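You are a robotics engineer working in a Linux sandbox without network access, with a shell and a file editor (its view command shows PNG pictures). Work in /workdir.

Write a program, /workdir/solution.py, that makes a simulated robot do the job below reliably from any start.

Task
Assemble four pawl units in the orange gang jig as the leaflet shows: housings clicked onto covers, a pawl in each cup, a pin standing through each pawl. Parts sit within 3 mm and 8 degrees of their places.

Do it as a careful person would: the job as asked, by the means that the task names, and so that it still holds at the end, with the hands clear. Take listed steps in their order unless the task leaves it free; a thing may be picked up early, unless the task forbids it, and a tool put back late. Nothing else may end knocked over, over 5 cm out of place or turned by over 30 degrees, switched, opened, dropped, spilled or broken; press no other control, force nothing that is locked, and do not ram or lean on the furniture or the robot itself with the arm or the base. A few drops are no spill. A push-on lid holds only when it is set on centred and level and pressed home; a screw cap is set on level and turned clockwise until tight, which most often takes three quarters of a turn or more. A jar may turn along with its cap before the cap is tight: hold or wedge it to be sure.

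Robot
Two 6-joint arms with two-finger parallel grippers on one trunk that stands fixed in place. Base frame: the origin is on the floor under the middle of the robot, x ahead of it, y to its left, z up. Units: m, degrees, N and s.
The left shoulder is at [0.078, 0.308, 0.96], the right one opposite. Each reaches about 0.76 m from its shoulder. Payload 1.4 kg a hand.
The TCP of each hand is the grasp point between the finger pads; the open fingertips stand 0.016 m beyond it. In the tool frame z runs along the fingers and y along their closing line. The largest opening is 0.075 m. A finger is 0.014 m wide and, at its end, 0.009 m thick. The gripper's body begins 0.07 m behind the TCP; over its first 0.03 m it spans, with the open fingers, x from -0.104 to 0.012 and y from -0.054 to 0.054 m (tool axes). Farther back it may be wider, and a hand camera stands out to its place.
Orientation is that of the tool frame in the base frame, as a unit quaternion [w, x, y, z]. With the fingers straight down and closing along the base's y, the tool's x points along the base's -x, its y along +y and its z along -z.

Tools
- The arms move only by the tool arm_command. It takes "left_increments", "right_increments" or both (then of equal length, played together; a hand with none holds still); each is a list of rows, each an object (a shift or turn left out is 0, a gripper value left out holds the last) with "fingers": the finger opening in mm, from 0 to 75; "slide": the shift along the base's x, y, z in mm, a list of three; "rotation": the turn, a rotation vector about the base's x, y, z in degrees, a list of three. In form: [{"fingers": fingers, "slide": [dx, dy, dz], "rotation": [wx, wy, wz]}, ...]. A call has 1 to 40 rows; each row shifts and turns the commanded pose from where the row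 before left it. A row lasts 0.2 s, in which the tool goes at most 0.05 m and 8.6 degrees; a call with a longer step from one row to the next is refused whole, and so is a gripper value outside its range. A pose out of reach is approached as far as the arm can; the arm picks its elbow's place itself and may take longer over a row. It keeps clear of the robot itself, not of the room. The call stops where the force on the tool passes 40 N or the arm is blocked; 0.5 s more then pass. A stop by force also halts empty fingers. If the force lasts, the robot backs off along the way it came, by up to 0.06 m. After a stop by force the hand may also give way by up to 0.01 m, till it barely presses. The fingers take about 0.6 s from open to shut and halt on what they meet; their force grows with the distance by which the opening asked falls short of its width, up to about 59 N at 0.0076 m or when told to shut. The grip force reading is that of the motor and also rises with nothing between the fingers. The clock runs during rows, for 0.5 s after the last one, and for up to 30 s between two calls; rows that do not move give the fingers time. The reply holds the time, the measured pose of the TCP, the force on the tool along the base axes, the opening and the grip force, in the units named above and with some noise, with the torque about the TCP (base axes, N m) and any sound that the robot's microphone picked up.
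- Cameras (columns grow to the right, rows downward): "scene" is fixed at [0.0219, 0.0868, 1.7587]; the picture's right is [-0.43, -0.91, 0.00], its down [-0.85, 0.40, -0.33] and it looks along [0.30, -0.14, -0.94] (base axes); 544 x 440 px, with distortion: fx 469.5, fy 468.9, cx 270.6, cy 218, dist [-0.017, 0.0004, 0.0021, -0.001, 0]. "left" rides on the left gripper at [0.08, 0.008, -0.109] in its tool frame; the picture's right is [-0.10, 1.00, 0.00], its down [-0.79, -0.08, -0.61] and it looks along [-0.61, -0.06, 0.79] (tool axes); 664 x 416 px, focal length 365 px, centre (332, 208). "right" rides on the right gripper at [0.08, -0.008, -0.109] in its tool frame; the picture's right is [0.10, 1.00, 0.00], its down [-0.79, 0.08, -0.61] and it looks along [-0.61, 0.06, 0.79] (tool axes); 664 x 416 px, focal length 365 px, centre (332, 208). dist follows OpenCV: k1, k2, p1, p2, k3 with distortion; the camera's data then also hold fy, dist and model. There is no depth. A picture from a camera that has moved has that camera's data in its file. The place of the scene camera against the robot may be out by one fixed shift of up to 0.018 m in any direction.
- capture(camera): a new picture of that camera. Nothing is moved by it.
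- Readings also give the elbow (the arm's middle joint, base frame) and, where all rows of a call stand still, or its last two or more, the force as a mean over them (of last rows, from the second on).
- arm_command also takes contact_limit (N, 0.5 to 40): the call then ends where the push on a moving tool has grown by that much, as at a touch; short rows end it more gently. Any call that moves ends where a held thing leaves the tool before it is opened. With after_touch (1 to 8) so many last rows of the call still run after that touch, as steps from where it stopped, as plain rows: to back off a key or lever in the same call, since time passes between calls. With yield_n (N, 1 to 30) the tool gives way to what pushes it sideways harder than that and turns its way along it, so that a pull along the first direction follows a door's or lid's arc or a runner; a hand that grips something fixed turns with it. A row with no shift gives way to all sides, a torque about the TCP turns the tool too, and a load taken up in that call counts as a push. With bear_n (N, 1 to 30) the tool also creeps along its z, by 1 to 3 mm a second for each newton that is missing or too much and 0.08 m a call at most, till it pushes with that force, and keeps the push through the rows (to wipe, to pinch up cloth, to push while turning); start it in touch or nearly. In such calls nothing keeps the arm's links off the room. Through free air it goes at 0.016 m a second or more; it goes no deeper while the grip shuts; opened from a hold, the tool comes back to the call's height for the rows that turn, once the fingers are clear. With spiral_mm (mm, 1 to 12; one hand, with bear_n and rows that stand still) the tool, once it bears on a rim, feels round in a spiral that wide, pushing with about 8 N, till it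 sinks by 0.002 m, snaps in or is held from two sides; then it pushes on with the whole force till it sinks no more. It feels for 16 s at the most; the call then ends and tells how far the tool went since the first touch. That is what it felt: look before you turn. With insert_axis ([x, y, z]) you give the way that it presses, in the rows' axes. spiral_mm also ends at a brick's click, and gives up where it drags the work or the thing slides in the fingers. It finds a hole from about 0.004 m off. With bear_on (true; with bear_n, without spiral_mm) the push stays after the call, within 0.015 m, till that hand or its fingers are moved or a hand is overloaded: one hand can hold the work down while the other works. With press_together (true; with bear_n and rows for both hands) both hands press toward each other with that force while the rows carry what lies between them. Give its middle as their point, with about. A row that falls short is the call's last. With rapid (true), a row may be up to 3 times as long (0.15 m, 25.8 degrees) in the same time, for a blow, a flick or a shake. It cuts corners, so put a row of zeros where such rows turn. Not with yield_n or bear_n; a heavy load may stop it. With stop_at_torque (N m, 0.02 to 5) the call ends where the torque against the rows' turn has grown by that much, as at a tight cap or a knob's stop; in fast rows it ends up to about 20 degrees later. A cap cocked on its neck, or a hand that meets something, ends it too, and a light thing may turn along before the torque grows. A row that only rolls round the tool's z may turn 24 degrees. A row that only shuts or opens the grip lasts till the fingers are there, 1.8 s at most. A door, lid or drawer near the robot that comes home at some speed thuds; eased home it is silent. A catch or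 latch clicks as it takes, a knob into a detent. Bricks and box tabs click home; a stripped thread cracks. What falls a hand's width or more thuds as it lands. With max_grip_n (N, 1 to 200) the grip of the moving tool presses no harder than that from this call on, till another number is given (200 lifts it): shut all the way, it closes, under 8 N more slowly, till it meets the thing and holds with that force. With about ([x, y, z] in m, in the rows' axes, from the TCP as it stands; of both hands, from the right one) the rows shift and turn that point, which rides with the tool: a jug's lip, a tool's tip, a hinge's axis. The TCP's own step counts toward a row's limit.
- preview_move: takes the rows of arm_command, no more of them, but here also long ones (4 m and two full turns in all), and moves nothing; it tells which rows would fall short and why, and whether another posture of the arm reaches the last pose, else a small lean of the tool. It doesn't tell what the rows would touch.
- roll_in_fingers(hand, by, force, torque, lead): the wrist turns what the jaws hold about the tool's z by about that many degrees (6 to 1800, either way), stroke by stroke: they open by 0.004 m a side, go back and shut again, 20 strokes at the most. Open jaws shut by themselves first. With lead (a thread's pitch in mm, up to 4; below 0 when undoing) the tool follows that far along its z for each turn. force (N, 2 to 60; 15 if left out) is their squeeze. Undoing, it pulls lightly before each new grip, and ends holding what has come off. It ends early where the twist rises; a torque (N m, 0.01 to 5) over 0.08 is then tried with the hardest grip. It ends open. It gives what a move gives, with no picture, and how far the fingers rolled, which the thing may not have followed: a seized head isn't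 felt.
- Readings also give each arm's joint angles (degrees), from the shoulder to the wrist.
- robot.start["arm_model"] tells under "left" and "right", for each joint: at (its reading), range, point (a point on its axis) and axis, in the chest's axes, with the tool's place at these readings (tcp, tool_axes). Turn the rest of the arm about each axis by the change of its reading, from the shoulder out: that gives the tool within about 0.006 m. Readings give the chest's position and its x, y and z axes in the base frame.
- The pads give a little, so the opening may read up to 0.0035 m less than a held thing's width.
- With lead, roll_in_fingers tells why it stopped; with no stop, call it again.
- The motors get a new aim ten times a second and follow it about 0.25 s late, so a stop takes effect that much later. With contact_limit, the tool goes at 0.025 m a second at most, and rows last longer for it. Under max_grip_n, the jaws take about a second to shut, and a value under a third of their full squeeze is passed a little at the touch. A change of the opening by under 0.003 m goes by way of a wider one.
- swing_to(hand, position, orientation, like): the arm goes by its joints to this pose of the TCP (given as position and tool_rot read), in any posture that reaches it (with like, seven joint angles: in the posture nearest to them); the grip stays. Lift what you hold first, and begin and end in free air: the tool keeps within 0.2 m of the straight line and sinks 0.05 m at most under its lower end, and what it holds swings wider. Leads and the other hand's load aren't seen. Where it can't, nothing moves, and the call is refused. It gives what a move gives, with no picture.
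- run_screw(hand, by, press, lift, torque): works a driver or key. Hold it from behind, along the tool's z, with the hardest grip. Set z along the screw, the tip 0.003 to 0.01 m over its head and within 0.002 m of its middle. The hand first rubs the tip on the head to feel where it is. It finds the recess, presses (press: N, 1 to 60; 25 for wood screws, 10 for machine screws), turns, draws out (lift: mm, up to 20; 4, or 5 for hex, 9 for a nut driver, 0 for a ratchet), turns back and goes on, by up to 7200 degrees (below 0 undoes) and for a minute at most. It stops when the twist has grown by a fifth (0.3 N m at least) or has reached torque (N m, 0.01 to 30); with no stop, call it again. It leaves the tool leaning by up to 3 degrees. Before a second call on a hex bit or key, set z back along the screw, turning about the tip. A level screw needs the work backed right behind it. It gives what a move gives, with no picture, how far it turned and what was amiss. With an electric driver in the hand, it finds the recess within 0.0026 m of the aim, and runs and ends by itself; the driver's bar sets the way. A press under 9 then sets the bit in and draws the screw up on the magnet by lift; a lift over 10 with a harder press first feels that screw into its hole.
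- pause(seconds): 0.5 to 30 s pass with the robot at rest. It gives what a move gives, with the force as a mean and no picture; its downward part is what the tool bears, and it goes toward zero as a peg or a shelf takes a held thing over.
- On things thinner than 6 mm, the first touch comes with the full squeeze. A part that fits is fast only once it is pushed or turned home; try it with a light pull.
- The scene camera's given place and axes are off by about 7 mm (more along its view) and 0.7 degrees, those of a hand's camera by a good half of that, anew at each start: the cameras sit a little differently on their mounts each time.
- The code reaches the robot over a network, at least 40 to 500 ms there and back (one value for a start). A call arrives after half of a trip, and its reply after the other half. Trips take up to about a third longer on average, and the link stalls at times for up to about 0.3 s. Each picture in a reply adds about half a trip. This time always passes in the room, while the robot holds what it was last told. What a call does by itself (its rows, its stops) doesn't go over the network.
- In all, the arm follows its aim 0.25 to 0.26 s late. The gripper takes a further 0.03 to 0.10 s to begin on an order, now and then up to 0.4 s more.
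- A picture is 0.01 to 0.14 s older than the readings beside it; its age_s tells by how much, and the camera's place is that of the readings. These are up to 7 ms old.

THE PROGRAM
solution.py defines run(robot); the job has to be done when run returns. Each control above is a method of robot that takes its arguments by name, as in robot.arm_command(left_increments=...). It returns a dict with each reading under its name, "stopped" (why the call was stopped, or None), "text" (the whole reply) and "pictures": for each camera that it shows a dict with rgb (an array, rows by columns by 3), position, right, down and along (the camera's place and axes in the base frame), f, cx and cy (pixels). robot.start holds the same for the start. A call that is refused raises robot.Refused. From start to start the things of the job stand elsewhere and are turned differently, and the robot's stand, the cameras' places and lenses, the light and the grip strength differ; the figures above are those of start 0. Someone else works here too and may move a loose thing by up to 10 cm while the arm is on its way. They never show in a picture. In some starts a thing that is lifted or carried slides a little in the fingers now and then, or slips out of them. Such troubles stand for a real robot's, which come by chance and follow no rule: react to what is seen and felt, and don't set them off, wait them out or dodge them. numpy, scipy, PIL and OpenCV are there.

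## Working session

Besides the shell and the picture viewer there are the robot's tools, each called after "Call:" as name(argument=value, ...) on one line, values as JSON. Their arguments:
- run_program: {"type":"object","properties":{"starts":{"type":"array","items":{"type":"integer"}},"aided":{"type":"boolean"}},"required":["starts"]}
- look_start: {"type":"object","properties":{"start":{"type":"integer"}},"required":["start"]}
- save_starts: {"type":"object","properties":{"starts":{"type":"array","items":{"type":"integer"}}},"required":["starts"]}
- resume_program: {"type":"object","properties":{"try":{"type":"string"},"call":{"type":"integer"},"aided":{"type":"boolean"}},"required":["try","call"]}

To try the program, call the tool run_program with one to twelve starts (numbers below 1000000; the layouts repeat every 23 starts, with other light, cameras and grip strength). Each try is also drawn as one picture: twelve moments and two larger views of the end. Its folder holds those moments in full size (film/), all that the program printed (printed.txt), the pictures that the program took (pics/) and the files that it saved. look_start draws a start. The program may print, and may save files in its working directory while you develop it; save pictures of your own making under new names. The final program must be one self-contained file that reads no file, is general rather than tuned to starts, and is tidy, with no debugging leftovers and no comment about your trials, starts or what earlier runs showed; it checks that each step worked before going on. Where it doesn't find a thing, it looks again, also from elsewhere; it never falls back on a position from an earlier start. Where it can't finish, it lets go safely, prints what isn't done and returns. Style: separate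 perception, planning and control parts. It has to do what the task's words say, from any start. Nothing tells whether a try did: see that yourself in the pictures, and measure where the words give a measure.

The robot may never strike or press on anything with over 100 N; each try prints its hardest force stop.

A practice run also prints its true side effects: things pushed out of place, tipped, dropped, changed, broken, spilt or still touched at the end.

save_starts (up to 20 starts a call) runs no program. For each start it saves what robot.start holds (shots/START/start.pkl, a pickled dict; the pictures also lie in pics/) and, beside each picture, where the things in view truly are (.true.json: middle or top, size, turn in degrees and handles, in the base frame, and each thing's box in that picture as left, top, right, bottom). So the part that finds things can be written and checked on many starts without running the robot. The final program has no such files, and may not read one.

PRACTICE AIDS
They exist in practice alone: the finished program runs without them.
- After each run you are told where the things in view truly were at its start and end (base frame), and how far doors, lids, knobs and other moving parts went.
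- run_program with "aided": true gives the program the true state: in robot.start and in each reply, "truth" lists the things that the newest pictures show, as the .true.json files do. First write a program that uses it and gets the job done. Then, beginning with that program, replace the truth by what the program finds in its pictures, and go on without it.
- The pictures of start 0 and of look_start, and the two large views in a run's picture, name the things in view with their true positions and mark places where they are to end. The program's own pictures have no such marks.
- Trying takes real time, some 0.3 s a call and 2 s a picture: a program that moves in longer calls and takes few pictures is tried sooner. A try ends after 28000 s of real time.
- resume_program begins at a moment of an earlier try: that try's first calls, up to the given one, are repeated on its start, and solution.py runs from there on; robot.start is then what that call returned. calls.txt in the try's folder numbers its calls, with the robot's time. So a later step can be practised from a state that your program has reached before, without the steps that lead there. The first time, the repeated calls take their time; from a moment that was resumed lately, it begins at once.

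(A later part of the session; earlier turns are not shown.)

```bash
cd /workdir; wc -l src/*.py; cat src/h_arm.py
```

```text
   123 src/a_head.py
   163 src/b_shape.py
   243 src/c_models.py
   494 src/d_track.py
   310 src/e_scene.py
   139 src/f_small.py
   467 src/g_plan.py
   220 src/h_arm.py
   122 src/i_job.py
   215 src/j_hands.py
   274 src/k_job.py
  2770 total


# ============================================================================
# Control
# ============================================================================

class Trouble(Exception):
    """A step did not work out; the job goes on from what is seen next."""


class Lag:
    """How far the joints rest behind their command.

    Its terms are an offset of the commanded pose as it is reckoned here, each joint's friction, and
    the friction's growth with load. The robot scatters each call's command anew.
    """

    SCATTER = spread(0.55, 0.13)

    def __init__(self, chain):
        self.chain = chain
        self.terms = np.r_[np.zeros(6), 0.16, 0.18, 0.22, 0.22, 0.25, 0.2, 0, 0.024, np.zeros(4)] * DEG
        self.cov = np.diag(np.repeat([0, 0.06 * DEG, 0.008 * DEG], 6) ** 2)
        self.doubt(0.2, 0.05)

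    def doubt(self, shift, angle):
        self.cov[:6, :6] += spread(shift, angle)

    def causes(self, joints, directions):
        return np.c_[np.linalg.inv(self.chain.jacobian(joints)), np.diag(directions),
                     np.diag(directions * np.abs(self.chain.loads(joints)))]

    def predict(self, joints, directions):
        """The lag of joints that have moved in the given directions; with none, the middle of their friction."""
        return self.causes(joints, directions) @ self.terms

    def learn(self, joints, steps, lags):
        """Takes in the lags of the joints that have clearly moved."""
        moved = np.abs(steps) > 0.5 * DEG
        causes = self.causes(joints, np.sign(steps))[moved]
        noise = causes[:, :6] @ self.SCATTER @ causes[:, :6].T + (0.08 * DEG) ** 2 * np.eye(len(causes))
        gain = self.cov @ causes.T @ np.linalg.inv(causes @ self.cov @ causes.T + noise)
        self.terms += gain @ np.clip(lags[moved] - causes @ self.terms, -DEG, DEG)
        self.cov -= gain @ causes @ self.cov
        self.doubt(0.03, 0.01)


class Arm:
    """Moves one hand to true poses, making up for the soft joints."""

    SHOULDER, WRIST = 1, [3, 4]
    SETTLE = [{}] * 3

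    def __init__(self, robot, scene, side):
        self.robot, self.scene, self.side, self.rig = robot, scene, side, scene.rigs[side]
        self.aim = self.sent = tool_pose(robot.start, side)
        self.lag, self.parked, self.snaps, self.gripped = Lag(self.rig.chain), False, 0, 0.0

    def command(self, rows, **options):
        try:
            reply = self.robot.arm_command(**{self.side + "_increments": rows}, **options)
        except self.robot.Refused as refusal:
            self.aim = self.sent
            raise Trouble("a move was refused: %s" % refusal) from refusal
        self.sent = self.aim
        self.rig.read(reply)
        self.snaps += "snap" in reply["text"]
        if reply["stopped"] or "out of reach" in reply["text"]:
            self.aim = self.sent = tool_pose(reply, self.side)
            self.lag.doubt(3, 0.5)
            raise Trouble("the arm was stopped: %s" % (reply["stopped"] or "out of reach"))
        return reply

    def lost_hold(self):
        return self.rig.width < max(self.gripped - 2.5, 0.9)

    def look(self):
        return self.scene.observe(self.side, self.robot.capture(camera=self.side)["pictures"][self.side])

    def aim_for(self, joints, directions):
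        return self.rig.chain.forward(joints + self.lag.predict(joints, directions))

    def nudge(self, steps, rows=(), **options):
        """Moves some joints a little, and leaves the others in the middle of their friction."""
        self.command(self.rows_to(self.aim_for(self.rig.joints + steps, np.sign(steps))) + list(rows), **options)

    def fingers(self, width, **options):
        self.nudge(np.zeros(6), [*self.SETTLE, {"fingers": float(width)}], **options)

    def carry(self, tool, **options):
        """Shuts the fingers, goes to a pose close by and opens them, all in one call so that the hand doesn't stray."""
        end, shut, opened = self.posture_for(tool), {"fingers": 0.0}, {"fingers": float(self.rig.width)}
        rows = [*self.rows_to(self.aim_for(self.rig.joints, np.zeros(6))), *self.SETTLE, shut, {}]
        self.command([*rows, *self.rows_along(end, True, 7), *self.SETTLE, opened], **options)

    def path(self, end, straight, pace):
        """Postures from here to `end` that start and stop gently, at most `pace` millimetres apart."""
        chain, start = self.rig.chain, self.rig.joints
        first, last = chain.forward(start), chain.forward(end)
        for count in itertools.count(3):
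            shares = np.sin(np.linspace(0, np.pi / 2, count + 1))[:, None] ** 2
            postures = start + shares * (end - start)
            if straight:
                turns = Rotation.from_rotvec(shares * rotvec(inv(first) @ last)).as_matrix()
                line = chain.inverse(pose(first[:3, 3] + shares * (last - first)[:3, 3], first[:3, :3] @ turns))
                postures += np.nan_to_num(line - line[0] - shares * (line[-1] - line[0]))
            tools = chain.forward(postures)
            steps = inv(tools[:-1]) @ tools[1:]
            if np.linalg.norm(steps[:, :3, 3], axis=1).max() < pace \
                    and np.linalg.norm(rotvec(steps), axis=1).max() < min(7.2, pace / 3) * DEG:
                return postures[1:]

    def posture_for(self, tool):
        posture = self.rig.posture(tool)
        if not self.rig.chain.slack(posture) > 0.5:
            raise Trouble("a pose is out of reach")
        return posture

    def directions_to(self, end):
        return np.sign(end - self.rig.joints) * (np.abs(end - self.rig.joints) > 0.04 * DEG)

    def move(self, tool, straight=True, pace=15, touching=False):
        """Goes to a pose. A move that may end `touching` something tells nothing of the joints' lag."""
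        start, end = self.rig.joints, self.posture_for(tool)
        rows, commanded = self.rows_along(end, straight, pace), end + self.lag.predict(end, self.directions_to(end))
        self.parked = False
        for first in range(0, len(rows), 39):
            reply = self.command(rows[first:first + 39] + [{}])
        if not touching:
            self.lag.learn(end, end - start, commanded - self.rig.joints)
        return reply

    def rows_along(self, end, straight, pace):
        """Rows that bring the joints to a posture."""
        directions = self.directions_to(end)
        return [row for posture in self.path(end, straight, pace)
                for row in self.rows_to(self.aim_for(posture, directions))]

    def rows_to(self, aim):
        """Rows that take the commanded pose to a new one, in the robot's own smallest steps."""
        slide, rotation = (aim - self.aim)[:3, 3], rotvec(aim @ inv(self.aim)) / DEG
        count = int(max(np.linalg.norm(slide) / 49, np.linalg.norm(rotation) / 8.5)) + 1
        slide, rotation = np.round(slide / count, 1), np.round(rotation / count, 2)
        self.aim = pose(self.aim[:3, 3] + count * slide, rot(count * rotation * DEG) @ self.aim[:3, :3])
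        return [{"slide": slide.tolist(), "rotation": rotation.tolist()} for _ in range(count)]

    def shift(self, offset, rows=1):
        """Shifts the commanded pose as it stands, so that each joint keeps its lag."""
        self.command([row for _ in range(rows) for row in self.rows_to(pose(offset / rows) @ self.aim)])

    def levers(self, point):
        """How far a point of the tool shifts with each joint."""
        return self.rig.chain.jacobian(self.rig.links(self.rig.joints), point)[:3]

    def centre(self, target, point, across):
        """Turns the wrist till the shoulder alone would swing a point of the tool within `across` of a target."""
        tries = 0
        for _ in range(12):
            levers, miss = self.levers(point), target - apply(self.rig.tool(), point)
            wrist = np.linalg.solve(levers[:, [self.SHOULDER, *self.WRIST]], miss)[1:]
            offs = np.abs(wrist) * np.linalg.norm(levers[:, self.WRIST], axis=0)
            if np.linalg.norm(offs) < across or tries > 5:
                break
            steps, before = np.zeros(6), self.rig.joints
            steps[self.WRIST] = (offs > 0.6 * across) * (0.7 * wrist + 0.05 * DEG * tries * np.sign(wrist))
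            self.nudge(steps)
            tries = 0 if (self.rig.joints - before) @ unit(steps) > 0.06 * DEG else tries + 1

    def swing(self, level, point, along):
        """Moves the shoulder alone till a point of the tool is within `along` of a level.

        Returns whether it got there; where something holds it up, it stays in light touch with that.
        """
        lead = 0.0
        for _ in range(14):
            miss = level - apply(self.rig.tool(), point)[2]
            if abs(miss) < along or lead > 3.5:
                break
            self.nudge(np.eye(6)[self.SHOULDER] * (0.6 * miss + lead * np.sign(miss)) / self.levers(point)[2, self.SHOULDER])
            left = level - apply(self.rig.tool(), point)[2]
            lead = 0.0 if abs(left - miss) > 0.7 else lead + 0.25 + lead / 2
        return lead <= 3.5

    def creep(self, tool, point, across, along):
        """Brings a point of the tool to within `across` and `along` the vertical of where a pose has it.

        Each joint's friction makes a short move by all of them stray, so wrist and shoulder take
        turns. Returns whether nothing held the hand up.
        """
        target, centred = apply(tool, point), False
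        for _ in range(10):
            height = apply(self.rig.tool(), point)[2] - target[2]
            if abs(height) < along + 0.3 * centred:
                if centred:
                    break
                self.centre(target + height * UP, point, across)
                centred = True
            else:
                drop = height / np.ceil(abs(height) / 3.5)
                if not centred:
                    self.centre(target + (height - drop / 2) * UP, point, max(across, 0.8))
                if not self.swing(target[2] + height - drop, point, along if drop == height else 1.5):
                    return False
        return True

    def travel(self, tool, fingers=None):
        """Goes to a pose over and around whatever is in the way."""
        tools = plan_transit(self.scene, self.rig, tool)
        if tools is None:
            raise Trouble("no clear way was found")
        for waypoint in tools:
            far = np.linalg.norm((waypoint - self.rig.tool())[:2, 3]) > 10 or apart(waypoint, self.rig.tool())[1] > 5
            self.move(waypoint, not far, 42 if far else 25)
        if fingers is not None and abs(fingers - self.rig.width) > 1:
            self.fingers(fingers)

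    def park(self):
        if not self.parked:
            self.travel(parking_pose(self.scene, self.rig))
            self.parked = True
```

```bash
cd /workdir; cat src/j_hands.py
```

```text
class Handler:
    """Picks parts up and sets them down, steering by the hand's camera."""

    HOVER = {"cover": 45, "housing": 45, "pawl": 32, "pin": 32}
    GRIP = {"cover": 25, "housing": 30, "pawl": 25, "pin": 45}
    # Where a part is aimed on each try, in millimetres along and across the pads.
    SEARCH = ((0, 0), (0, 0), (0.9, 0), (-0.9, 0), (0, 0.7), (0, -0.7), (1.7, 0), (-1.7, 0), (0, 0))

    def __init__(self, lookout):
        self.lookout, self.scene = lookout, lookout.scene

    def watch(self, arm, touched=(), force=0.3):
        """Takes a picture, allowing that the load and the bodies that it may have touched have moved."""
        if arm.rig.held:
            if arm.lost_hold():
                raise Trouble("the %s has left the fingers" % arm.rig.held.kind)
            self.scene.stir(arm.rig, force * np.array([0.3, 0.1, 0.3]), force * np.array([0.5, 1.5, 0.5]))
        for body in touched:
            self.scene.belief.loosen(body, force ** 2 * spread(0.6, (1.2, 1.2, 4 if body.small else 2)))
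        return arm.look()

    def steer(self, arm, wanted, point, across, along, touched=()):
        """Brings a point of the tool to where `wanted`, the tool's pose by the newest picture, has it."""
        for _ in range(4):
            miss = apply(arm.rig.tool(), point) - apply(wanted(), point)
            if np.linalg.norm(miss[:2]) < across and abs(miss[2]) < along:
                return
            free = arm.creep(wanted(), point, 0.8 * across, 0.8 * along)
            self.watch(arm, touched)
            if not free:
                return

    def confirm(self, arm, part):
        """Takes a picture, which must show a part where it is thought to be."""
        share, length = arm.look().scores.get(part, (0, 0))
        if part.missable and share < part.least_share and length > 30:
            self.lookout.lose(part)
            raise Trouble("a %s is not where it was" % part.kind)

    def hover(self, part, move):
        """Brings the open hand over a part."""
        arm = self.lookout.use(move.side)
        arm.travel(raised(part.pose @ move.grasp.pose, self.HOVER[part.kind]), approach_width(move.grasp.width))
        self.confirm(arm, part)
        return arm

    def straddle(self, arm, part, move, across, along):
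        """Lowers the open fingers round a part."""
        def grasp(lift=0):
            return raised(part.pose @ move.grasp.pose, lift)

        arm.move(grasp(12 if part.small else 18), pace=7)
        self.confirm(arm, part)
        arm.move(grasp(3 if part.small else 1.5), pace=7)
        arm.look()
        self.steer(arm, grasp, FINGERTIP * UP, across, along)

    def grip(self, part, move, suits):
        """Closes the hand on a part, and does so again while the grip is shallow or isn't one that `suits`."""
        arm = self.hover(part, move)
        rig = arm.rig
        for last_try in (False, False, True):
            self.straddle(arm, part, move, *((1.3, 1.0) if part.small else (1.8, 1.6)))
            arm.fingers(0, max_grip_n=self.GRIP[part.kind])
            rig.unsettle(0.3)
            if rig.width > 1 and abs(rig.width - move.grasp.width + 1) < (2.2 if part.small else 3.5):
                self.scene.grab(rig, part, move.grasp)
                arm.gripped = rig.width
                self.watch(arm)
                shortfall = -(inv(move.grasp.settled) @ tool_for(rig, np.eye(4)))[2, 3]
                if last_try or shortfall < (2 if part.small else 3.5) and suits(rig):
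                    return arm
                self.scene.let_go(rig, 0.5, 2)
            self.scene.belief.loosen(part, spread(0.7, 2))
            arm.fingers(approach_width(move.grasp.width))
        self.lookout.lose(part)
        raise Trouble("the fingers did not get hold of a %s" % part.kind)

    def twist(self, pawl, move, angle):
        """Turns a pawl where it sits."""
        arm = self.hover(pawl, move)
        self.straddle(arm, pawl, move, 0.7, 0.9)
        turned = pawl.pose @ flat_pose(0, 0, 0, angle)
        arm.carry(turned @ inv(pawl.pose) @ arm.rig.tool(), max_grip_n=self.GRIP["pawl"])
        arm.rig.unsettle(0.3)
        pawl.pose = turned
        self.lift(arm, self.HOVER["pawl"])
        return arm

    def lift(self, arm, height):
        for tool in drawn_back(arm.rig, arm.rig.tool(), (0, 5, 12, 25, 50), height)[:1]:
            arm.move(tool, pace=8)

    def pick(self, part, move, suits):
        arm = self.grip(part, move, suits)
        self.lift(arm, self.HOVER[part.kind])
        self.watch(arm)
        return arm

    def line_up(self, arm, place, across, touched):
        """Brings the load to the pose that `place` gives by the newest picture."""
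        rig = arm.rig
        if np.any(np.greater(apart(tool_for(rig, place()), rig.tool()), (30, 15))):
            arm.travel(tool_for(rig, raised(place(), 22)))
            self.watch(arm, touched)
        for _ in range(2):
            arm.move(tool_for(rig, raised(place(), 1)), pace=7)
            self.watch(arm, touched)
            if np.all(np.less(apart(tool_for(rig, place()), rig.tool()), (5, 2.5))):
                break
        self.steer(arm, lambda: tool_for(rig, place()), foot_of(rig), across, 2, touched)

    def sink(self, arm, place, across, touched):
        """Lowers the load to a pose, or till it touches, and looks."""
        rig = arm.rig
        if rig.held.small:
            arm.creep(tool_for(rig, place), foot_of(rig), across, 0.7)
        else:
            arm.move(tool_for(rig, raised(place, -1.5)), pace=4, touching=True)
        rig.unsettle(0.5)
        self.watch(arm, touched, 1)

    def aims(self, arm, tries):
        """Small shifts of a pose, one for each try."""
        for offset in self.SEARCH[:tries]:
            yield pose(arm.rig.tool()[:3, :2] @ offset * (1, 1, 0) * (1 if arm.rig.held.small else 1.5))

    def lower(self, arm, place, entry, across, play, touched=(), tries=6):
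        """Lines the load up at the height `entry` over its place, and brings it down to within `play` of that."""
        for shift in self.aims(arm, tries):
            self.line_up(arm, lambda: shift @ raised(place(), entry), across, touched)
            self.sink(arm, shift @ place(), across, touched)
            height = (load_pose(arm.rig) - place())[2, 3]
            if height < play and tilt_of(inv(place()) @ load_pose(arm.rig)) < 8:
                return True
            self.lift(arm, max(entry - height, 0) + 6)
            self.watch(arm, touched, 1)
        return False

    def thread(self, arm, place, pawl, housing):
        """Leads a pin through a pawl's bore, and with the pawl on into the hole in the cup's floor."""
        rig, mouth, touched = arm.rig, SEATS["pawl"] + PAWL_HEIGHT - SEATS["pin"], (pawl, housing)

        def bore(height):
            hub = apply(pawl.pose, PAWL_HEIGHT * UP) - place()[:3, 3]
            return pose(0.75 * hub * (1, 1, 0) + height * UP) @ place()

        def floor_hole(height):
            return raised(place(), height)

        def depth():
            return mouth - (inv(place()) @ load_pose(rig))[2, 3]

        def entered():
            return depth() > 3 and np.hypot(*(load_pose(rig) - bore(0))[:2, 3]) < 2.6

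        def sight():
            """Holds the tip on the camera's sight line to the hub, against whose dark it shows."""
            for below in (2.5, 6, -1):
                eye = inv(rig.held.pose)[:3, 3]
                self.line_up(arm, lambda: bore(mouth - below) @ pose((5 + below) * eye / eye[2]), 2.5, touched)
                if rig.held in self.scene.views[-1].scores:
                    return

        def probe(hole, start, end, along):
            self.steer(arm, lambda: tool_for(rig, shift @ hole(start)), foot_of(rig), 0.75, along, touched)
            self.sink(arm, shift @ hole(end), 0.75, touched)
            self.scene.rest_tip(pawl, (0, PAWL_HEIGHT))

        for shift in self.aims(arm, len(self.SEARCH)):
            if not entered():
                sight()
                probe(bore, mouth + 3, mouth - 5.5, 1.3)
            if entered():
                probe(floor_hole, mouth - 6, -0.8, 2.2)
                if entered() and depth() > mouth - 3:
                    return True
            arm.creep(raised(rig.tool(), depth() - (6 if entered() else -4)), foot_of(rig), 1.5, 1.2)
            self.watch(arm, touched, 1)
        return False

    def press(self, arm):
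        """Bears down on the load, and harder as long as it hasn't snapped home."""
        rest, snaps = arm.aim, arm.snaps
        for needed, depth in ((True, 13), (True, 13), (False, 12), (False, 10)):
            if needed or arm.snaps == snaps:
                arm.shift(-depth * UP, 6)
        arm.shift((rest - arm.aim)[:3, 3], 4)

    def release(self, arm, stroke=np.zeros(3)):
        """Opens the hand, and draws it up and away, after a stroke if one is given."""
        rig, part = arm.rig, arm.rig.held
        self.scene.let_go(rig, 1, 3)
        arm.fingers(release_width(rig.grasp.width) + 2 * (part.kind == "pin"))
        rig.unsettle(0.3)
        if stroke.any():
            arm.move(pose(stroke - 1.5 * UP) @ rig.tool(), pace=3, touching=True)
        self.lift(arm, self.HOVER[part.kind])

    def shove(self, pawl, stroke):
        arm, planned = self.lookout.use(stroke.side), pawl.middle

        def at(tool, lift=0):
            return pose(pawl.middle - planned + lift * UP) @ tool

        arm.travel(at(stroke.start, 30), 0)
        self.confirm(arm, pawl)
        arm.move(at(stroke.start, 3), pace=7)
        arm.look()
        self.steer(arm, lambda: at(stroke.start), stroke.edge, 2, 0.9)
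        self.lookout.lose(pawl)
        arm.shift((stroke.end - stroke.start)[:3, 3], 8)
        self.lift(arm, 30)
```

```bash
cd /workdir; cat src/g_plan.py
```

```text
# ============================================================================
# Planning
# ============================================================================

FINGERTIP = 17.3
# The room that a finger takes up, as boxes (low corner, high corner) with y counted from its inner face.
FINGER_BOXES = (((-7, 0, 5.3), (7, 9, FINGERTIP)), ((-32.5, 0, -12.7), (8, 10.2, 5.3)), ((-74, 0, -60), (8, 26, -12.7)))
# The hand behind its fingers as rounded boxes (low corner, high corner, radius): palm, wrist, camera.
BULK = (((-104, -54, -100), (12, 54, -60), 3), ((-75, -25, -235), (-15, 25, -100), 30),
        ((20, -10, -122), (87, 10, -118), 26))
ROBOT_STAND = (178, 145)
DOWNWARD = np.diag([-1.0, 1, -1])
YAWS = turn(UP, np.arange(0, 360, 30) * DEG)
# Leans at which a part may be let go, and their costs. Up to 60 degrees a pawl falls onto its flat side.
LEANS = {0: 0, 12: 0.4, 24: 1.5, 34: 3, 44: 5, 52: 5, 59: 7, 100: 12, 115: 12, 180: 20}

Move = collections.namedtuple("Move", "side grasp goal direct")
Shove = collections.namedtuple("Shove", "side start end edge")


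def hand_rotations(yaws, tilts):
    """Tool axes with level pads; a positive tilt points the fingers away from the camera."""
    return turn(UP, np.multiply(yaws, DEG)) @ turn(LEFT, np.multiply(tilts, -DEG)) @ DOWNWARD


def box_distance(coordinates, low, high):
    return np.sqrt(sum(np.square(c - c.clip(a, b)) for c, a, b in zip(coordinates, low, high)))


def hand_distance(points, width, bulk=BULK):
    """Distance of points in the tool's axes from the fingers and the bulk behind them."""
    x, y, z = np.ascontiguousarray(np.moveaxis(points, -1, 0), np.float32)
    folded = x, np.abs(y) - np.float32(width / 2), z
    return functools.reduce(np.minimum, [box_distance(folded, low, high) for low, high in FINGER_BOXES]
                            + [box_distance((x, y, z), low, high) - radius for low, high, radius in bulk])


def hand_corners(width):
    """The hand's outermost points, each with a radius."""
    finger = np.vstack([grid(*zip(low, high), [0]) for low, high in FINGER_BOXES]) + (0, width / 2, 0, 0)
    table = np.vstack([finger, finger * (1, -1, 1, 1), *(grid(*zip(low, high), [r]) for low, high, r in BULK)])
    return table[:, :3], table[:, 3]


class Obstacles:
    """The bench, the wall on its right, the robot's own stand and the bodies that stand on the bench."""

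    def __init__(self, scene, ignore=()):
        self.bodies = [body for body in scene.standing() if body not in ignore]
        self.margins = [10 * (body.kind == "leaflet") for body in self.bodies]
        self.unseen_leaflet, self.wall = not scene.one("leaflet"), scene.bench()[0, 1] + 25

    def distances(self, points):
        """Distance of points from each body and, last, from the stand."""
        return [*(body.shape.distance(apply(inv(body.pose), points)) - margin
                  for body, margin in zip(self.bodies, self.margins)),
                np.linalg.norm(np.maximum(points[..., ::2] - ROBOT_STAND, 0), axis=-1)]

    def distance(self, points):
        return np.min(self.distances(points), axis=0)

    def clearance(self, tools, width, load=None):
        """How far the hand stays from everything at each pose, with the points of a load if given."""
        corners, radii = hand_corners(width)
        if load is not None:
            corners, radii = np.r_[corners, load], np.r_[radii, np.zeros(len(load))]
        corners = apply(tools, corners)
        to_bodies = self.distances(corners)
        distances = np.min([*to_bodies, corners[..., 2], corners[..., 1] - self.wall], axis=0)
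        if self.unseen_leaflet:
            distances = np.minimum(distances, np.maximum(550 - corners[..., 0], corners[..., 2] - 290))
        nearest = (distances - radii).min(1)
        for body, margin, to_body in zip(self.bodies, self.margins, to_bodies):
            close = (to_body - radii).min(1) < np.minimum(nearest, 15) + 30
            if close.any():
                points = apply(inv(tools[close]) @ body.pose, body.shape.skin)
                nearest[close] = np.minimum(nearest[close], hand_distance(points, width).min(1) - margin)
        return nearest


def grasp_family(kind, width, line, yaws, tilts, depths, shifts, purchase):
    """Grasps that pinch a part along a line of contact.

    For each way of holding the hand and each depth of the fingertips beyond the line's middle, it
    keeps the sideways shift that covers the most of the line without touching the rest of the part.
    """
    line, skin = np.linspace(*line, 15), shape_of(kind).skin
    for yaw, tilt, depth in grid(yaws, tilts, depths):
        rotation = hand_rotations(yaw, tilt)
        poses = pose(line[7], rotation) @ pose(grid(shifts, [0], [depth - FINGERTIP]))
        points = apply(inv(poses), skin[np.linalg.norm(skin - line[7], axis=1) < width / 2 + 40])
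        free = np.min([hand_distance(points, width + more, ()).min(1) for more in (1.2, 6, 12)], axis=0) > 0.5
        x, _, z = np.moveaxis(apply(inv(poses), line), -1, 0)
        inset = np.min([FINGERTIP - z, FINGER_BOXES[0][1][0] - np.abs(x)], axis=0)
        covered = free * ramp(inset, 0, 2).mean(1) * np.linalg.norm(line[-1] - line[0])
        best = np.argmax(covered - 0.01 * np.abs(shifts))
        if covered[best] > 0.35 * purchase:
            yield Grasp(poses[best], poses[best], width, line[7], 3 * max(0, 1 - covered[best] / purchase))


def corner_grasps(corner):
    """Grasps that pinch a corner of the pawl's plate flatwise, just clear of the hub."""
    for swing, shift, flip, roll in grid((-28, -14, 0, 14, 28), (-3.5, 0, 3.5), (1, -1), (0, 12, 24, 34)):
        outward = turn(UP, swing * DEG) @ unit(corner)
        purchase, sideways = corner @ outward - 4.8, np.cross(outward, UP)
        pinch = corner - purchase / 2 * outward + PAWL_PLATE / 2 * UP
        tool = pose((FINGERTIP - purchase / 2) * outward + shift * sideways,
                    np.c_[flip * sideways, flip * UP, -outward])
        yield Grasp(pose(pinch, turn(sideways, -roll * DEG)) @ tool, pose(pinch) @ tool, PAWL_PLATE, pinch,
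                    2 * (4.8 - purchase) + abs(shift) / 4 + (roll / 28) ** 2)


def rim_grasps(corner, shifts):
    """Grasps that take an overturned pawl across its plate, from a corner to the opposite edge."""
    middle, heading = 1.85 * unit(corner), angle_about(UP, LEFT, corner) / DEG
    return grasp_family("pawl", 15.4, (middle, middle + PAWL_PLATE * UP), (heading, heading + 180),
                        np.arange(132, 229, 8), (3, 4.5), shifts, 3)


@functools.cache
def grasps_of(kind):
    """All grasps of a kind of part, as one Grasp of arrays."""
    around, tilts, shifts = np.arange(0, 360, 15), np.arange(-32, 49, 8), np.arange(-8, 8.1, 1)
    if kind == "cover":
        rows = [*grasp_family(kind, 2 * BODY_RADIUS, ((0, 0, 12), (1, 0, 18)), (0, 180), tilts, (4, 6), shifts, 5.5),
                *(grasp._replace(cost=grasp.cost + 3) for grasp in grasp_family(
                    kind, 69.7, ((5.8, 0, 12), (5.8, 0, 17)), (90, 270), tilts, (5,), shifts, 4))]
    elif kind == "housing":
        rows = grasp_family(kind, 22.44, ((0, 0, 21), (0, 0, 34)), around, tilts, (3, 6), shifts, 11)
    elif kind == "pawl":
        rows = list(grasp_family(kind, 7.6, ((0, 0, 3.4), (0, 0, PAWL_HEIGHT)), around, np.arange(-56, 57, 8),
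                                 (-0.3, 0.8, 1.8), shifts, 3.5))
        for corner in np.array(PAWL_CORNERS):
            rows += [*corner_grasps(corner), *rim_grasps(corner, shifts)]
    else:
        head = (0, 0, PIN_LENGTH - 2), (0, 0, PIN_LENGTH)
        rows = [grasp._replace(cost=grasp.cost + ((tilt - 8) / 16) ** 2) for tilt in range(-8, 33, 8)
                for grasp in grasp_family(kind, 4.92, head, around, [tilt], [4.5], shifts, 2)]
    return Grasp(*map(np.array, zip(*rows)))


def approach_width(width):
    return min(75, width + (8 if width < 10 else 16))


def release_width(width):
    return min(75, width + (3.6 if width < 4 else 6 if width < 10 else 9))


def reach_costs(rig, tools):
    """What it costs to work at tool poses; infinite where the arm cannot, or cannot lift from there.

    A leaning hand, a joint near its limit, an arm across the trunk and a stretched elbow each add to it.
    """
    costs = np.full(tools.shape[:-2], np.inf)
    upright = (tools[..., 2, 2] < -0.6) & (rig.outward * tools[..., 1, 3] > -200)
    low, high = (rig.rough_postures(raised(tools[upright], lift)) for lift in (0, 60))
    slack = np.minimum(rig.chain.slack(low), rig.chain.slack(high))
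    lean = np.arccos(np.clip(-tools[upright][:, 2, 2], -1, 1)) / DEG
    crossing = low[:, 0] / DEG
    strains = np.maximum([lean / 28, (11 - slack) / 5, (crossing - 58) / 6, (50 - low[:, 2] / DEG) / 20], 0)
    costs[upright] = np.where(slack > 2.5, np.square(strains).sum(0), np.inf)
    return costs


def shun_costs(side, tools, shunned):
    """The cost of tool poses that are like earlier ones, given as (side, pose), from which nothing came."""
    costs = np.zeros(len(tools))
    for other, tool in shunned:
        offsets = inv(tool) @ tools
        costs += 2.5 * (other == side) * (np.linalg.norm(offsets[:, :3, 3], axis=1) < 15) \
            * (np.linalg.norm(rotvec(offsets), axis=1) < 12 * DEG)
    return costs


class Router:
    """Finds the cheapest way to bring a part to one of some goals, at once or by way of a set-down."""

    SET_DOWN = 4.0

    def __init__(self, scene, part, start, goals, goal_costs, stages=(), shunned=()):
        threaded = [pin for pin in scene.all("pin") if part.kind == "pawl" and apart(pin.pose, part.pose)[0] < 8]
        self.rigs, self.obstacles = scene.rigs, Obstacles(scene, [part, *threaded])
        self.grasps = grasps_of(part.kind)
        self.count, self.goal_costs = len(self.grasps.pose), np.reshape(goal_costs, (-1, 1))
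        self.places = np.array([start, *goals, *stages])
        self.goals, self.stages = slice(1, 1 + len(goals)), slice(1 + len(goals), None)
        self.costs = np.full((len(self.places), len(SIDES) * self.count), np.inf)
        self.checked = np.zeros((len(self.places), self.count), bool)
        self.own = np.tile(self.grasps.cost, len(SIDES))
        tools = start @ self.grasps.pose
        self.costs[0] = np.hstack([reach_costs(self.rigs[side], tools) + shun_costs(side, tools, shunned)
                                   for side in SIDES])
        self._estimate(self.goals)

    def _estimate(self, rows):
        rows = np.arange(len(self.places))[rows]
        for batch in np.array_split(rows, len(rows) // 30 + 1):
            tools = self.places[batch, None] @ self.grasps.settled
            self.costs[batch] = np.hstack([reach_costs(self.rigs[side], tools) for side in SIDES])

    def _check(self, place, ranking):
        """Adds the cost of tight clearance to the likeliest grasps at a place that are still unchecked."""
        ranking = np.where(self.checked[place], np.inf, ranking.reshape(len(SIDES), -1).min(0))
        batch = np.argsort(ranking)[:12]
        for width in set(self.grasps.width[batch]):
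            chosen = batch[np.isfinite(ranking[batch]) & (self.grasps.width[batch] == width)]
            if len(chosen):
                tools = self.places[place] @ (self.grasps.settled if place else self.grasps.pose)[chosen]
                opened = approach_width(width) if place == 0 else release_width(width)
                room = np.array([self.obstacles.clearance(raised(tools, lift), opening) for lift, opening
                                 in ((0, width), (0, opened), (4, opened), (10, opened), (22, opened))])
                self.costs[place].reshape(len(SIDES), -1)[:, chosen] += \
                    np.where(room > 0.3, 1.2 * np.exp(-np.maximum(room, 0) / 1.5), np.inf).sum(0)
                self.checked[place, chosen] = True

    def _legs(self, staged):
        """The cheapest route by the present estimates: its cost, and its legs as (from, to, option)."""
        picking, placing = self.costs[0] + self.own, self.costs[self.goals] + self.goal_costs
        goal, option = np.unravel_index(np.argmin(picking + placing), placing.shape)
        best = picking[option] + placing[goal, option], [(0, 1 + goal, option)]
        if staged:
            there, onward = picking + self.costs[self.stages], self.costs[self.stages] + self.own + placing.min(0)
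            distances = np.linalg.norm(self.places[self.stages, None, :3, 3] - self.places[:2, :3, 3], axis=2)
            nearer = distances[:, 1] < np.linalg.norm((self.places[0] - self.places[1])[:3, 3]) - 30
            totals = there.min(1) + distances.sum(1) / 400 \
                + np.minimum(onward.min(1), np.where(nearer, 50 + distances[:, 1] / 20, np.inf))
            stage = np.argmin(totals)
            if totals[stage] + self.SET_DOWN < best[0]:
                place, option = self.stages.start + stage, onward[stage].argmin()
                legs = [(0, place, there[stage].argmin()), (place, 1 + placing[:, option].argmin(), option)]
                best = totals[stage] + self.SET_DOWN, legs[:1 + np.isfinite(onward[stage].min())]
        return best

    def _search(self, staged):
        for _ in range(400):
            cost, legs = self._legs(staged)
            unchecked = [(place, start, end) for start, end, option in legs for place in (start, end)
                         if not self.checked[place, option % self.count]]
            if not np.isfinite(cost) or not unchecked:
                return cost, legs
            place, start, end = unchecked[0]
            self._check(place, self.costs[start] + self.costs[end] + self.own)
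        return np.inf, []

    def first_move(self):
        """The route's first move, which is `direct` if it ends on a goal; None if there is no way."""
        cost, legs = self._search(False)
        if cost > self.SET_DOWN + 2 and len(self.places) > self.stages.start:
            self._estimate(self.stages)
            cost, legs = self._search(True)
        if not np.isfinite(cost):
            return None
        _, end, option = legs[0]
        side, grasp = divmod(option, self.count)
        return Move(SIDES[side], Grasp(*(field[grasp] for field in self.grasps)), self.places[end], end < self.goals.stop)


def free_spots(scene, part, count):
    """Bare places on the bench, spread evenly."""
    (near, right), (_, left) = scene.bench()
    spots = grid(np.arange(near + 65, 620, 12), np.arange(right + 150, left - 150, 12), [9])
    room = Obstacles(scene, [part]).distance(spots) - part.shape.radius
    merit, chosen = np.where(room > 6, np.minimum(room, 45), 0), []
    while merit.any() and len(chosen) < count:
        chosen.append(spots[np.argmax(merit - spots[:, 0] / 30 - 1e3 * (merit == 0))] * (1, 1, 0))
        merit[np.linalg.norm(spots[:, :2] - chosen[-1][:2], axis=1) < 55] = 0
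    return np.reshape(chosen, (-1, 3))


def resting_poses(part, spots, rotations):
    """The part turned in each way, with its middle over each spot and its lowest point on the table."""
    frames = pose(rotation=rotations)
    middles = apply(frames, part.shape.middle[None])[:, 0]
    middles[:, 2] = np.minimum(apply(frames, part.shape.corners)[..., 2].min(1), 0)
    return pose(spots[:, None] - middles, rotations).reshape(-1, 4, 4)


def spare_places(scene, part):
    """Where a part can be left upright for a while: a pin in the rack, the others on the bare table."""
    if part.kind != "pin":
        return resting_poses(part, free_spots(scene, part, 14), YAWS)
    feet = apply(scene.one("rack").pose, grid([0], SLOTS, [RACK_FLOOR]))
    feet = feet[Obstacles(scene, [part]).distance(feet + (PIN_LENGTH - 2) * UP) > 4]
    return pose(feet[:, None], YAWS).reshape(-1, 4, 4)


def leaning_places(scene, part, near, tops, most):
    """Poses and their costs in which a part can be let go over the bare table near a point.

    They lean by up to `most` degrees, such that one of the part's own directions `tops` comes toward upright.
    """
    spots = free_spots(scene, part, 14)
    spots = spots[np.argsort(np.linalg.norm(spots - near, axis=1) + spots[:, 0])[:4]]
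    leans, drops = [lean for lean in LEANS if lean <= most], np.array([0, 2.5])
    rotations = YAWS[:, None, None] @ [turn(unit(np.cross(top, UP)), np.multiply(leans, DEG)) for top in tops]
    places = raised(resting_poses(part, spots, rotations.reshape(-1, 3, 3))[:, None], drops).reshape(-1, 4, 4)
    return places, np.resize(np.add.outer([LEANS[lean] for lean in leans], 1.5 * drops), len(places))


def plan_move(scene, part, goals, goal_costs, shunned):
    """The next move toward a goal. A tipped part, other than a pin, is first stood up on the bare table."""
    tilt = tilt_of(part.pose)
    if tilt < 12 or part.kind == "pin":
        return Router(scene, part, part.pose, goals, goal_costs, spare_places(scene, part), shunned).first_move()
    tops = [part.pose[2, :3]] if tilt < 150 else [LEFT, -LEFT]
    places, costs = leaning_places(scene, part, part.middle, tops, tilt + 8 if part.small else 12)
    move = Router(scene, part, part.pose, places, costs, (), shunned).first_move()
    return move and move._replace(direct=False)


def plan_shove(scene, pawl, shunned, swerves=(-18, 0, 18), depth=3.2):
    """A stroke of the shut fingers that meets a pawl `depth` under its top; None if there is no room for one.

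    With no swerve it runs toward the flat side, onto which it tips a lying pawl. The hand leans
    into the stroke, so that the hub can rise behind the fingers' leading edge.
    """
    corners, obstacles = apply(pawl.pose, pawl.shape.corners), Obstacles(scene, [pawl])
    top = corners[corners[:, 2] > corners[:, 2].max() - 1].mean(0)
    heading = np.arctan2(-pawl.pose[1, 2], -pawl.pose[0, 2]) / DEG
    options = []
    for swerve, lean, face in grid(swerves, (16, 22, 28), (90, 180, 270)):
        way, upright = turn(UP, (heading + swerve) * DEG) @ AHEAD, hand_rotations(heading + swerve + face, 0)
        edge = way @ upright * FINGER_BOXES[0][1] + FINGERTIP * UP
        stroke = top - depth * UP + np.outer(np.linspace(-9, 15, 5), way)
        tools = pose(stroke, turn(np.cross(UP, way), lean * DEG) @ upright) @ pose(-edge)
        landing = (top + np.outer((7, 12, 17), way)) * (1, 1, 0) + (corners[:, 2].min() + 6) * UP
        if obstacles.distance(landing).min() > 4:
            for side, rig in scene.rigs.items():
                cost = reach_costs(rig, tools).max() + shun_costs(side, tools[:1], shunned)[0]
                options.append((cost + abs(swerve) / 20 + (28 - lean) / 5, side, tools, edge))
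    for cost, side, tools, edge in sorted(options, key=lambda option: option[0]):
        if np.isfinite(cost) and obstacles.clearance(np.r_[tools, raised(tools[::4], 20)], 0).min() > 1:
            return Shove(side, tools[0], tools[-1], edge)
    return None


def tool_for(rig, place):
    """The tool pose at which the hand has its load at a place, or at each of many."""
    return place @ inv(rig.held.pose) @ rig.hand.pose


def load_pose(rig):
    return rig.camera() @ rig.held.pose


def foot_of(rig):
    """The origin of what the hand holds, in the tool's axes."""
    return (inv(rig.hand.pose) @ rig.held.pose)[:3, 3]


def stroke_after(place):
    """How the open fingers go sideways to lay a pawl flat that they have let go in a steep pose."""
    return -16 * unit(place[:3, 2] * (1, 1, 0)) * (40 < tilt_of(place) < 80)


def plan_release(scene, rig, places, costs):
    """The number of the best place at which the hand can leave its load as it lies; None if there is none."""
    tools, obstacles = tool_for(rig, places), Obstacles(scene)
    costs, best, least = costs + reach_costs(rig, tools), None, np.inf
    for index in np.argsort(costs)[:150]:
        if costs[index] >= least:
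            break
        way = pose([np.zeros(3), *(stroke_after(places[index]) + np.outer((0, 8, 22), UP))]) @ tools[index]
        room = obstacles.clearance(way, release_width(rig.grasp.width - 0.8)).min()
        cost = costs[index] + 2 * ramp(room, 2, 0)
        if room > 0 and cost < least:
            best, least = index, cost
    return best


def plan_set_down(scene, rig, wanted):
    """Where the hand can leave its load for a while: at the wanted place or else a spare one; None if nowhere."""
    def choices():
        if wanted is not None:
            yield wanted[None], 0
        here, places = rig.tool()[:3, 3], spare_places(scene, rig.held)
        yield places, np.linalg.norm(places[:, :3, 3] - here, axis=1) / 100
        yield leaning_places(scene, rig.held, here, [-tool_for(rig, np.eye(4))[:3, 2]], 180)

    for places, costs in choices():
        index = plan_release(scene, rig, places, costs)
        if index is not None:
            return places[index]
    return None


def drawn_back(rig, tool, retreats, lifts):
    """Poses over a tool pose, each drawn back toward the arm's shoulder; only those that the arm reaches."""
    back = unit((rig.chain.points[0] - tool[:3, 3]) * (1, 1, 0))
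    tools = rig.within_limits(pose(np.outer(retreats, back)) @ raised(tool, lifts))
    return tools[rig.chain.slack(rig.rough_postures(tools)) > 1]


def way_points(rig, tool):
    retreats, heights = grid((0, 40, 110), (90, 115, 150, 200)).T
    return drawn_back(rig, tool, retreats, np.maximum(heights - tool[2, 3], 0))


def plan_transit(scene, rig, goal, margin=12):
    """Tool poses by way of which the hand gets to a goal, lifting as little as is safe; None if there are none.

    Away from its ends the way keeps a margin from everything, or else a smaller one.
    """
    obstacles, start = Obstacles(scene), rig.tool()
    load = apply(inv(rig.hand.pose) @ rig.held.pose, thinned(rig.held.shape.skin, 8)) if rig.held else None
    ends = obstacles.clearance(np.array([start, goal]), rig.width, load)

    def are_clear(tools):
        distances = np.linalg.norm(tools[:, None, :3, 3] - [start[:3, 3], goal[:3, 3]], axis=2)
        needed = np.minimum(margin, (ends - 1 + margin / 80 * distances).min(1))
        return obstacles.clearance(tools, rig.width, load) >= needed

    @functools.cache
    def is_open(first, second):
        return are_clear(rig.rough_tools(np.linspace(postures[first], postures[second], 13))).all()

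    vias = np.array([*way_points(rig, start), *way_points(rig, goal), pose((330, 180 * rig.outward, 240), DOWNWARD)])
    tools = np.array([start, goal, *vias[are_clear(vias)]])
    postures, steps, low = rig.rough_postures(tools), tools[:, None, :3, 3] - tools[:, :3, 3], tools[:, 2, 3] < 82
    lengths = 30 + np.linalg.norm(steps, axis=2) + 50 * np.linalg.norm(postures[:, None] - postures, axis=2)
    lengths[(low[:, None] | low) & (np.linalg.norm(steps[..., :2], axis=2) > 42)] = np.inf
    while rig.chain.slack(postures[1]) > 1:
        previous, route = dijkstra(lengths, indices=0, return_predecessors=True)[1], [1]
        if previous[1] < 0:
            break
        while route[0]:
            route.insert(0, previous[route[0]])
        blocked = next((leg for leg in zip(route, route[1:]) if not is_open(*leg)), None)
        if blocked is None:
            return tools[route[1:]]
        lengths[blocked] = np.inf
    return plan_transit(scene, rig, goal, margin / 2) if margin > 4 else None


def parking_pose(scene, rig):
    """A high pose on the arm's own side."""
    return pose((270, np.clip(450 * rig.outward, *(scene.bench()[:, 1] + (125, -100))), 240), DOWNWARD)


def plan_view(scene, rig, target, distance, yaw=0, tilt=0, avoid=()):
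    """The cost and the tool pose of a view of a point, as near as may be to a wanted yaw and tilt.

    The point shows just above the fingertips. Directions near those in `avoid` cost more.
    """
    options = grid(np.arange(-150, 151, 15), np.arange(-30, 41, 10), distance * np.array([1, 1.15, 1.35, 1.7]))
    rotations = hand_rotations(options[:, 0], options[:, 1])
    camera = inv(rig.hand.pose)
    sight = rotations @ camera[:3, :3] @ unit((0, -0.29, 1))
    tools = pose(target - options[:, 2:] * sight - rotations @ camera[:3, 3], rotations)
    slack = rig.chain.slack(rig.rough_postures(tools))
    costs = ((options[:, 0] - yaw) / 40) ** 2 + ((options[:, 1] - tilt) / 20) ** 2 \
        + 6 * (options[:, 2] / distance - 1) + (np.maximum(10 - slack, 0) / 5) ** 2
    for direction in avoid:
        costs += 6 * ramp(sight @ direction, np.cos(28 * DEG), 1)
    costs[slack < 3] = np.inf
    obstacles = Obstacles(scene)
    for batch in np.array_split(np.argsort(costs)[:np.isfinite(costs).sum()], 30):
        if len(batch):
            rays = target - np.linspace(25, 120, 20)[:, None] * sight[batch, None]
            room = np.min([obstacles.clearance(tools[batch], width) for width in (rig.width, 40, 75)], axis=0)
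            good = (room > 14) & (obstacles.distance(rays).min(1) > 4)
            if good.any():
                return costs[batch[good][0]], tools[batch[good][0]]
    return np.inf, None
```

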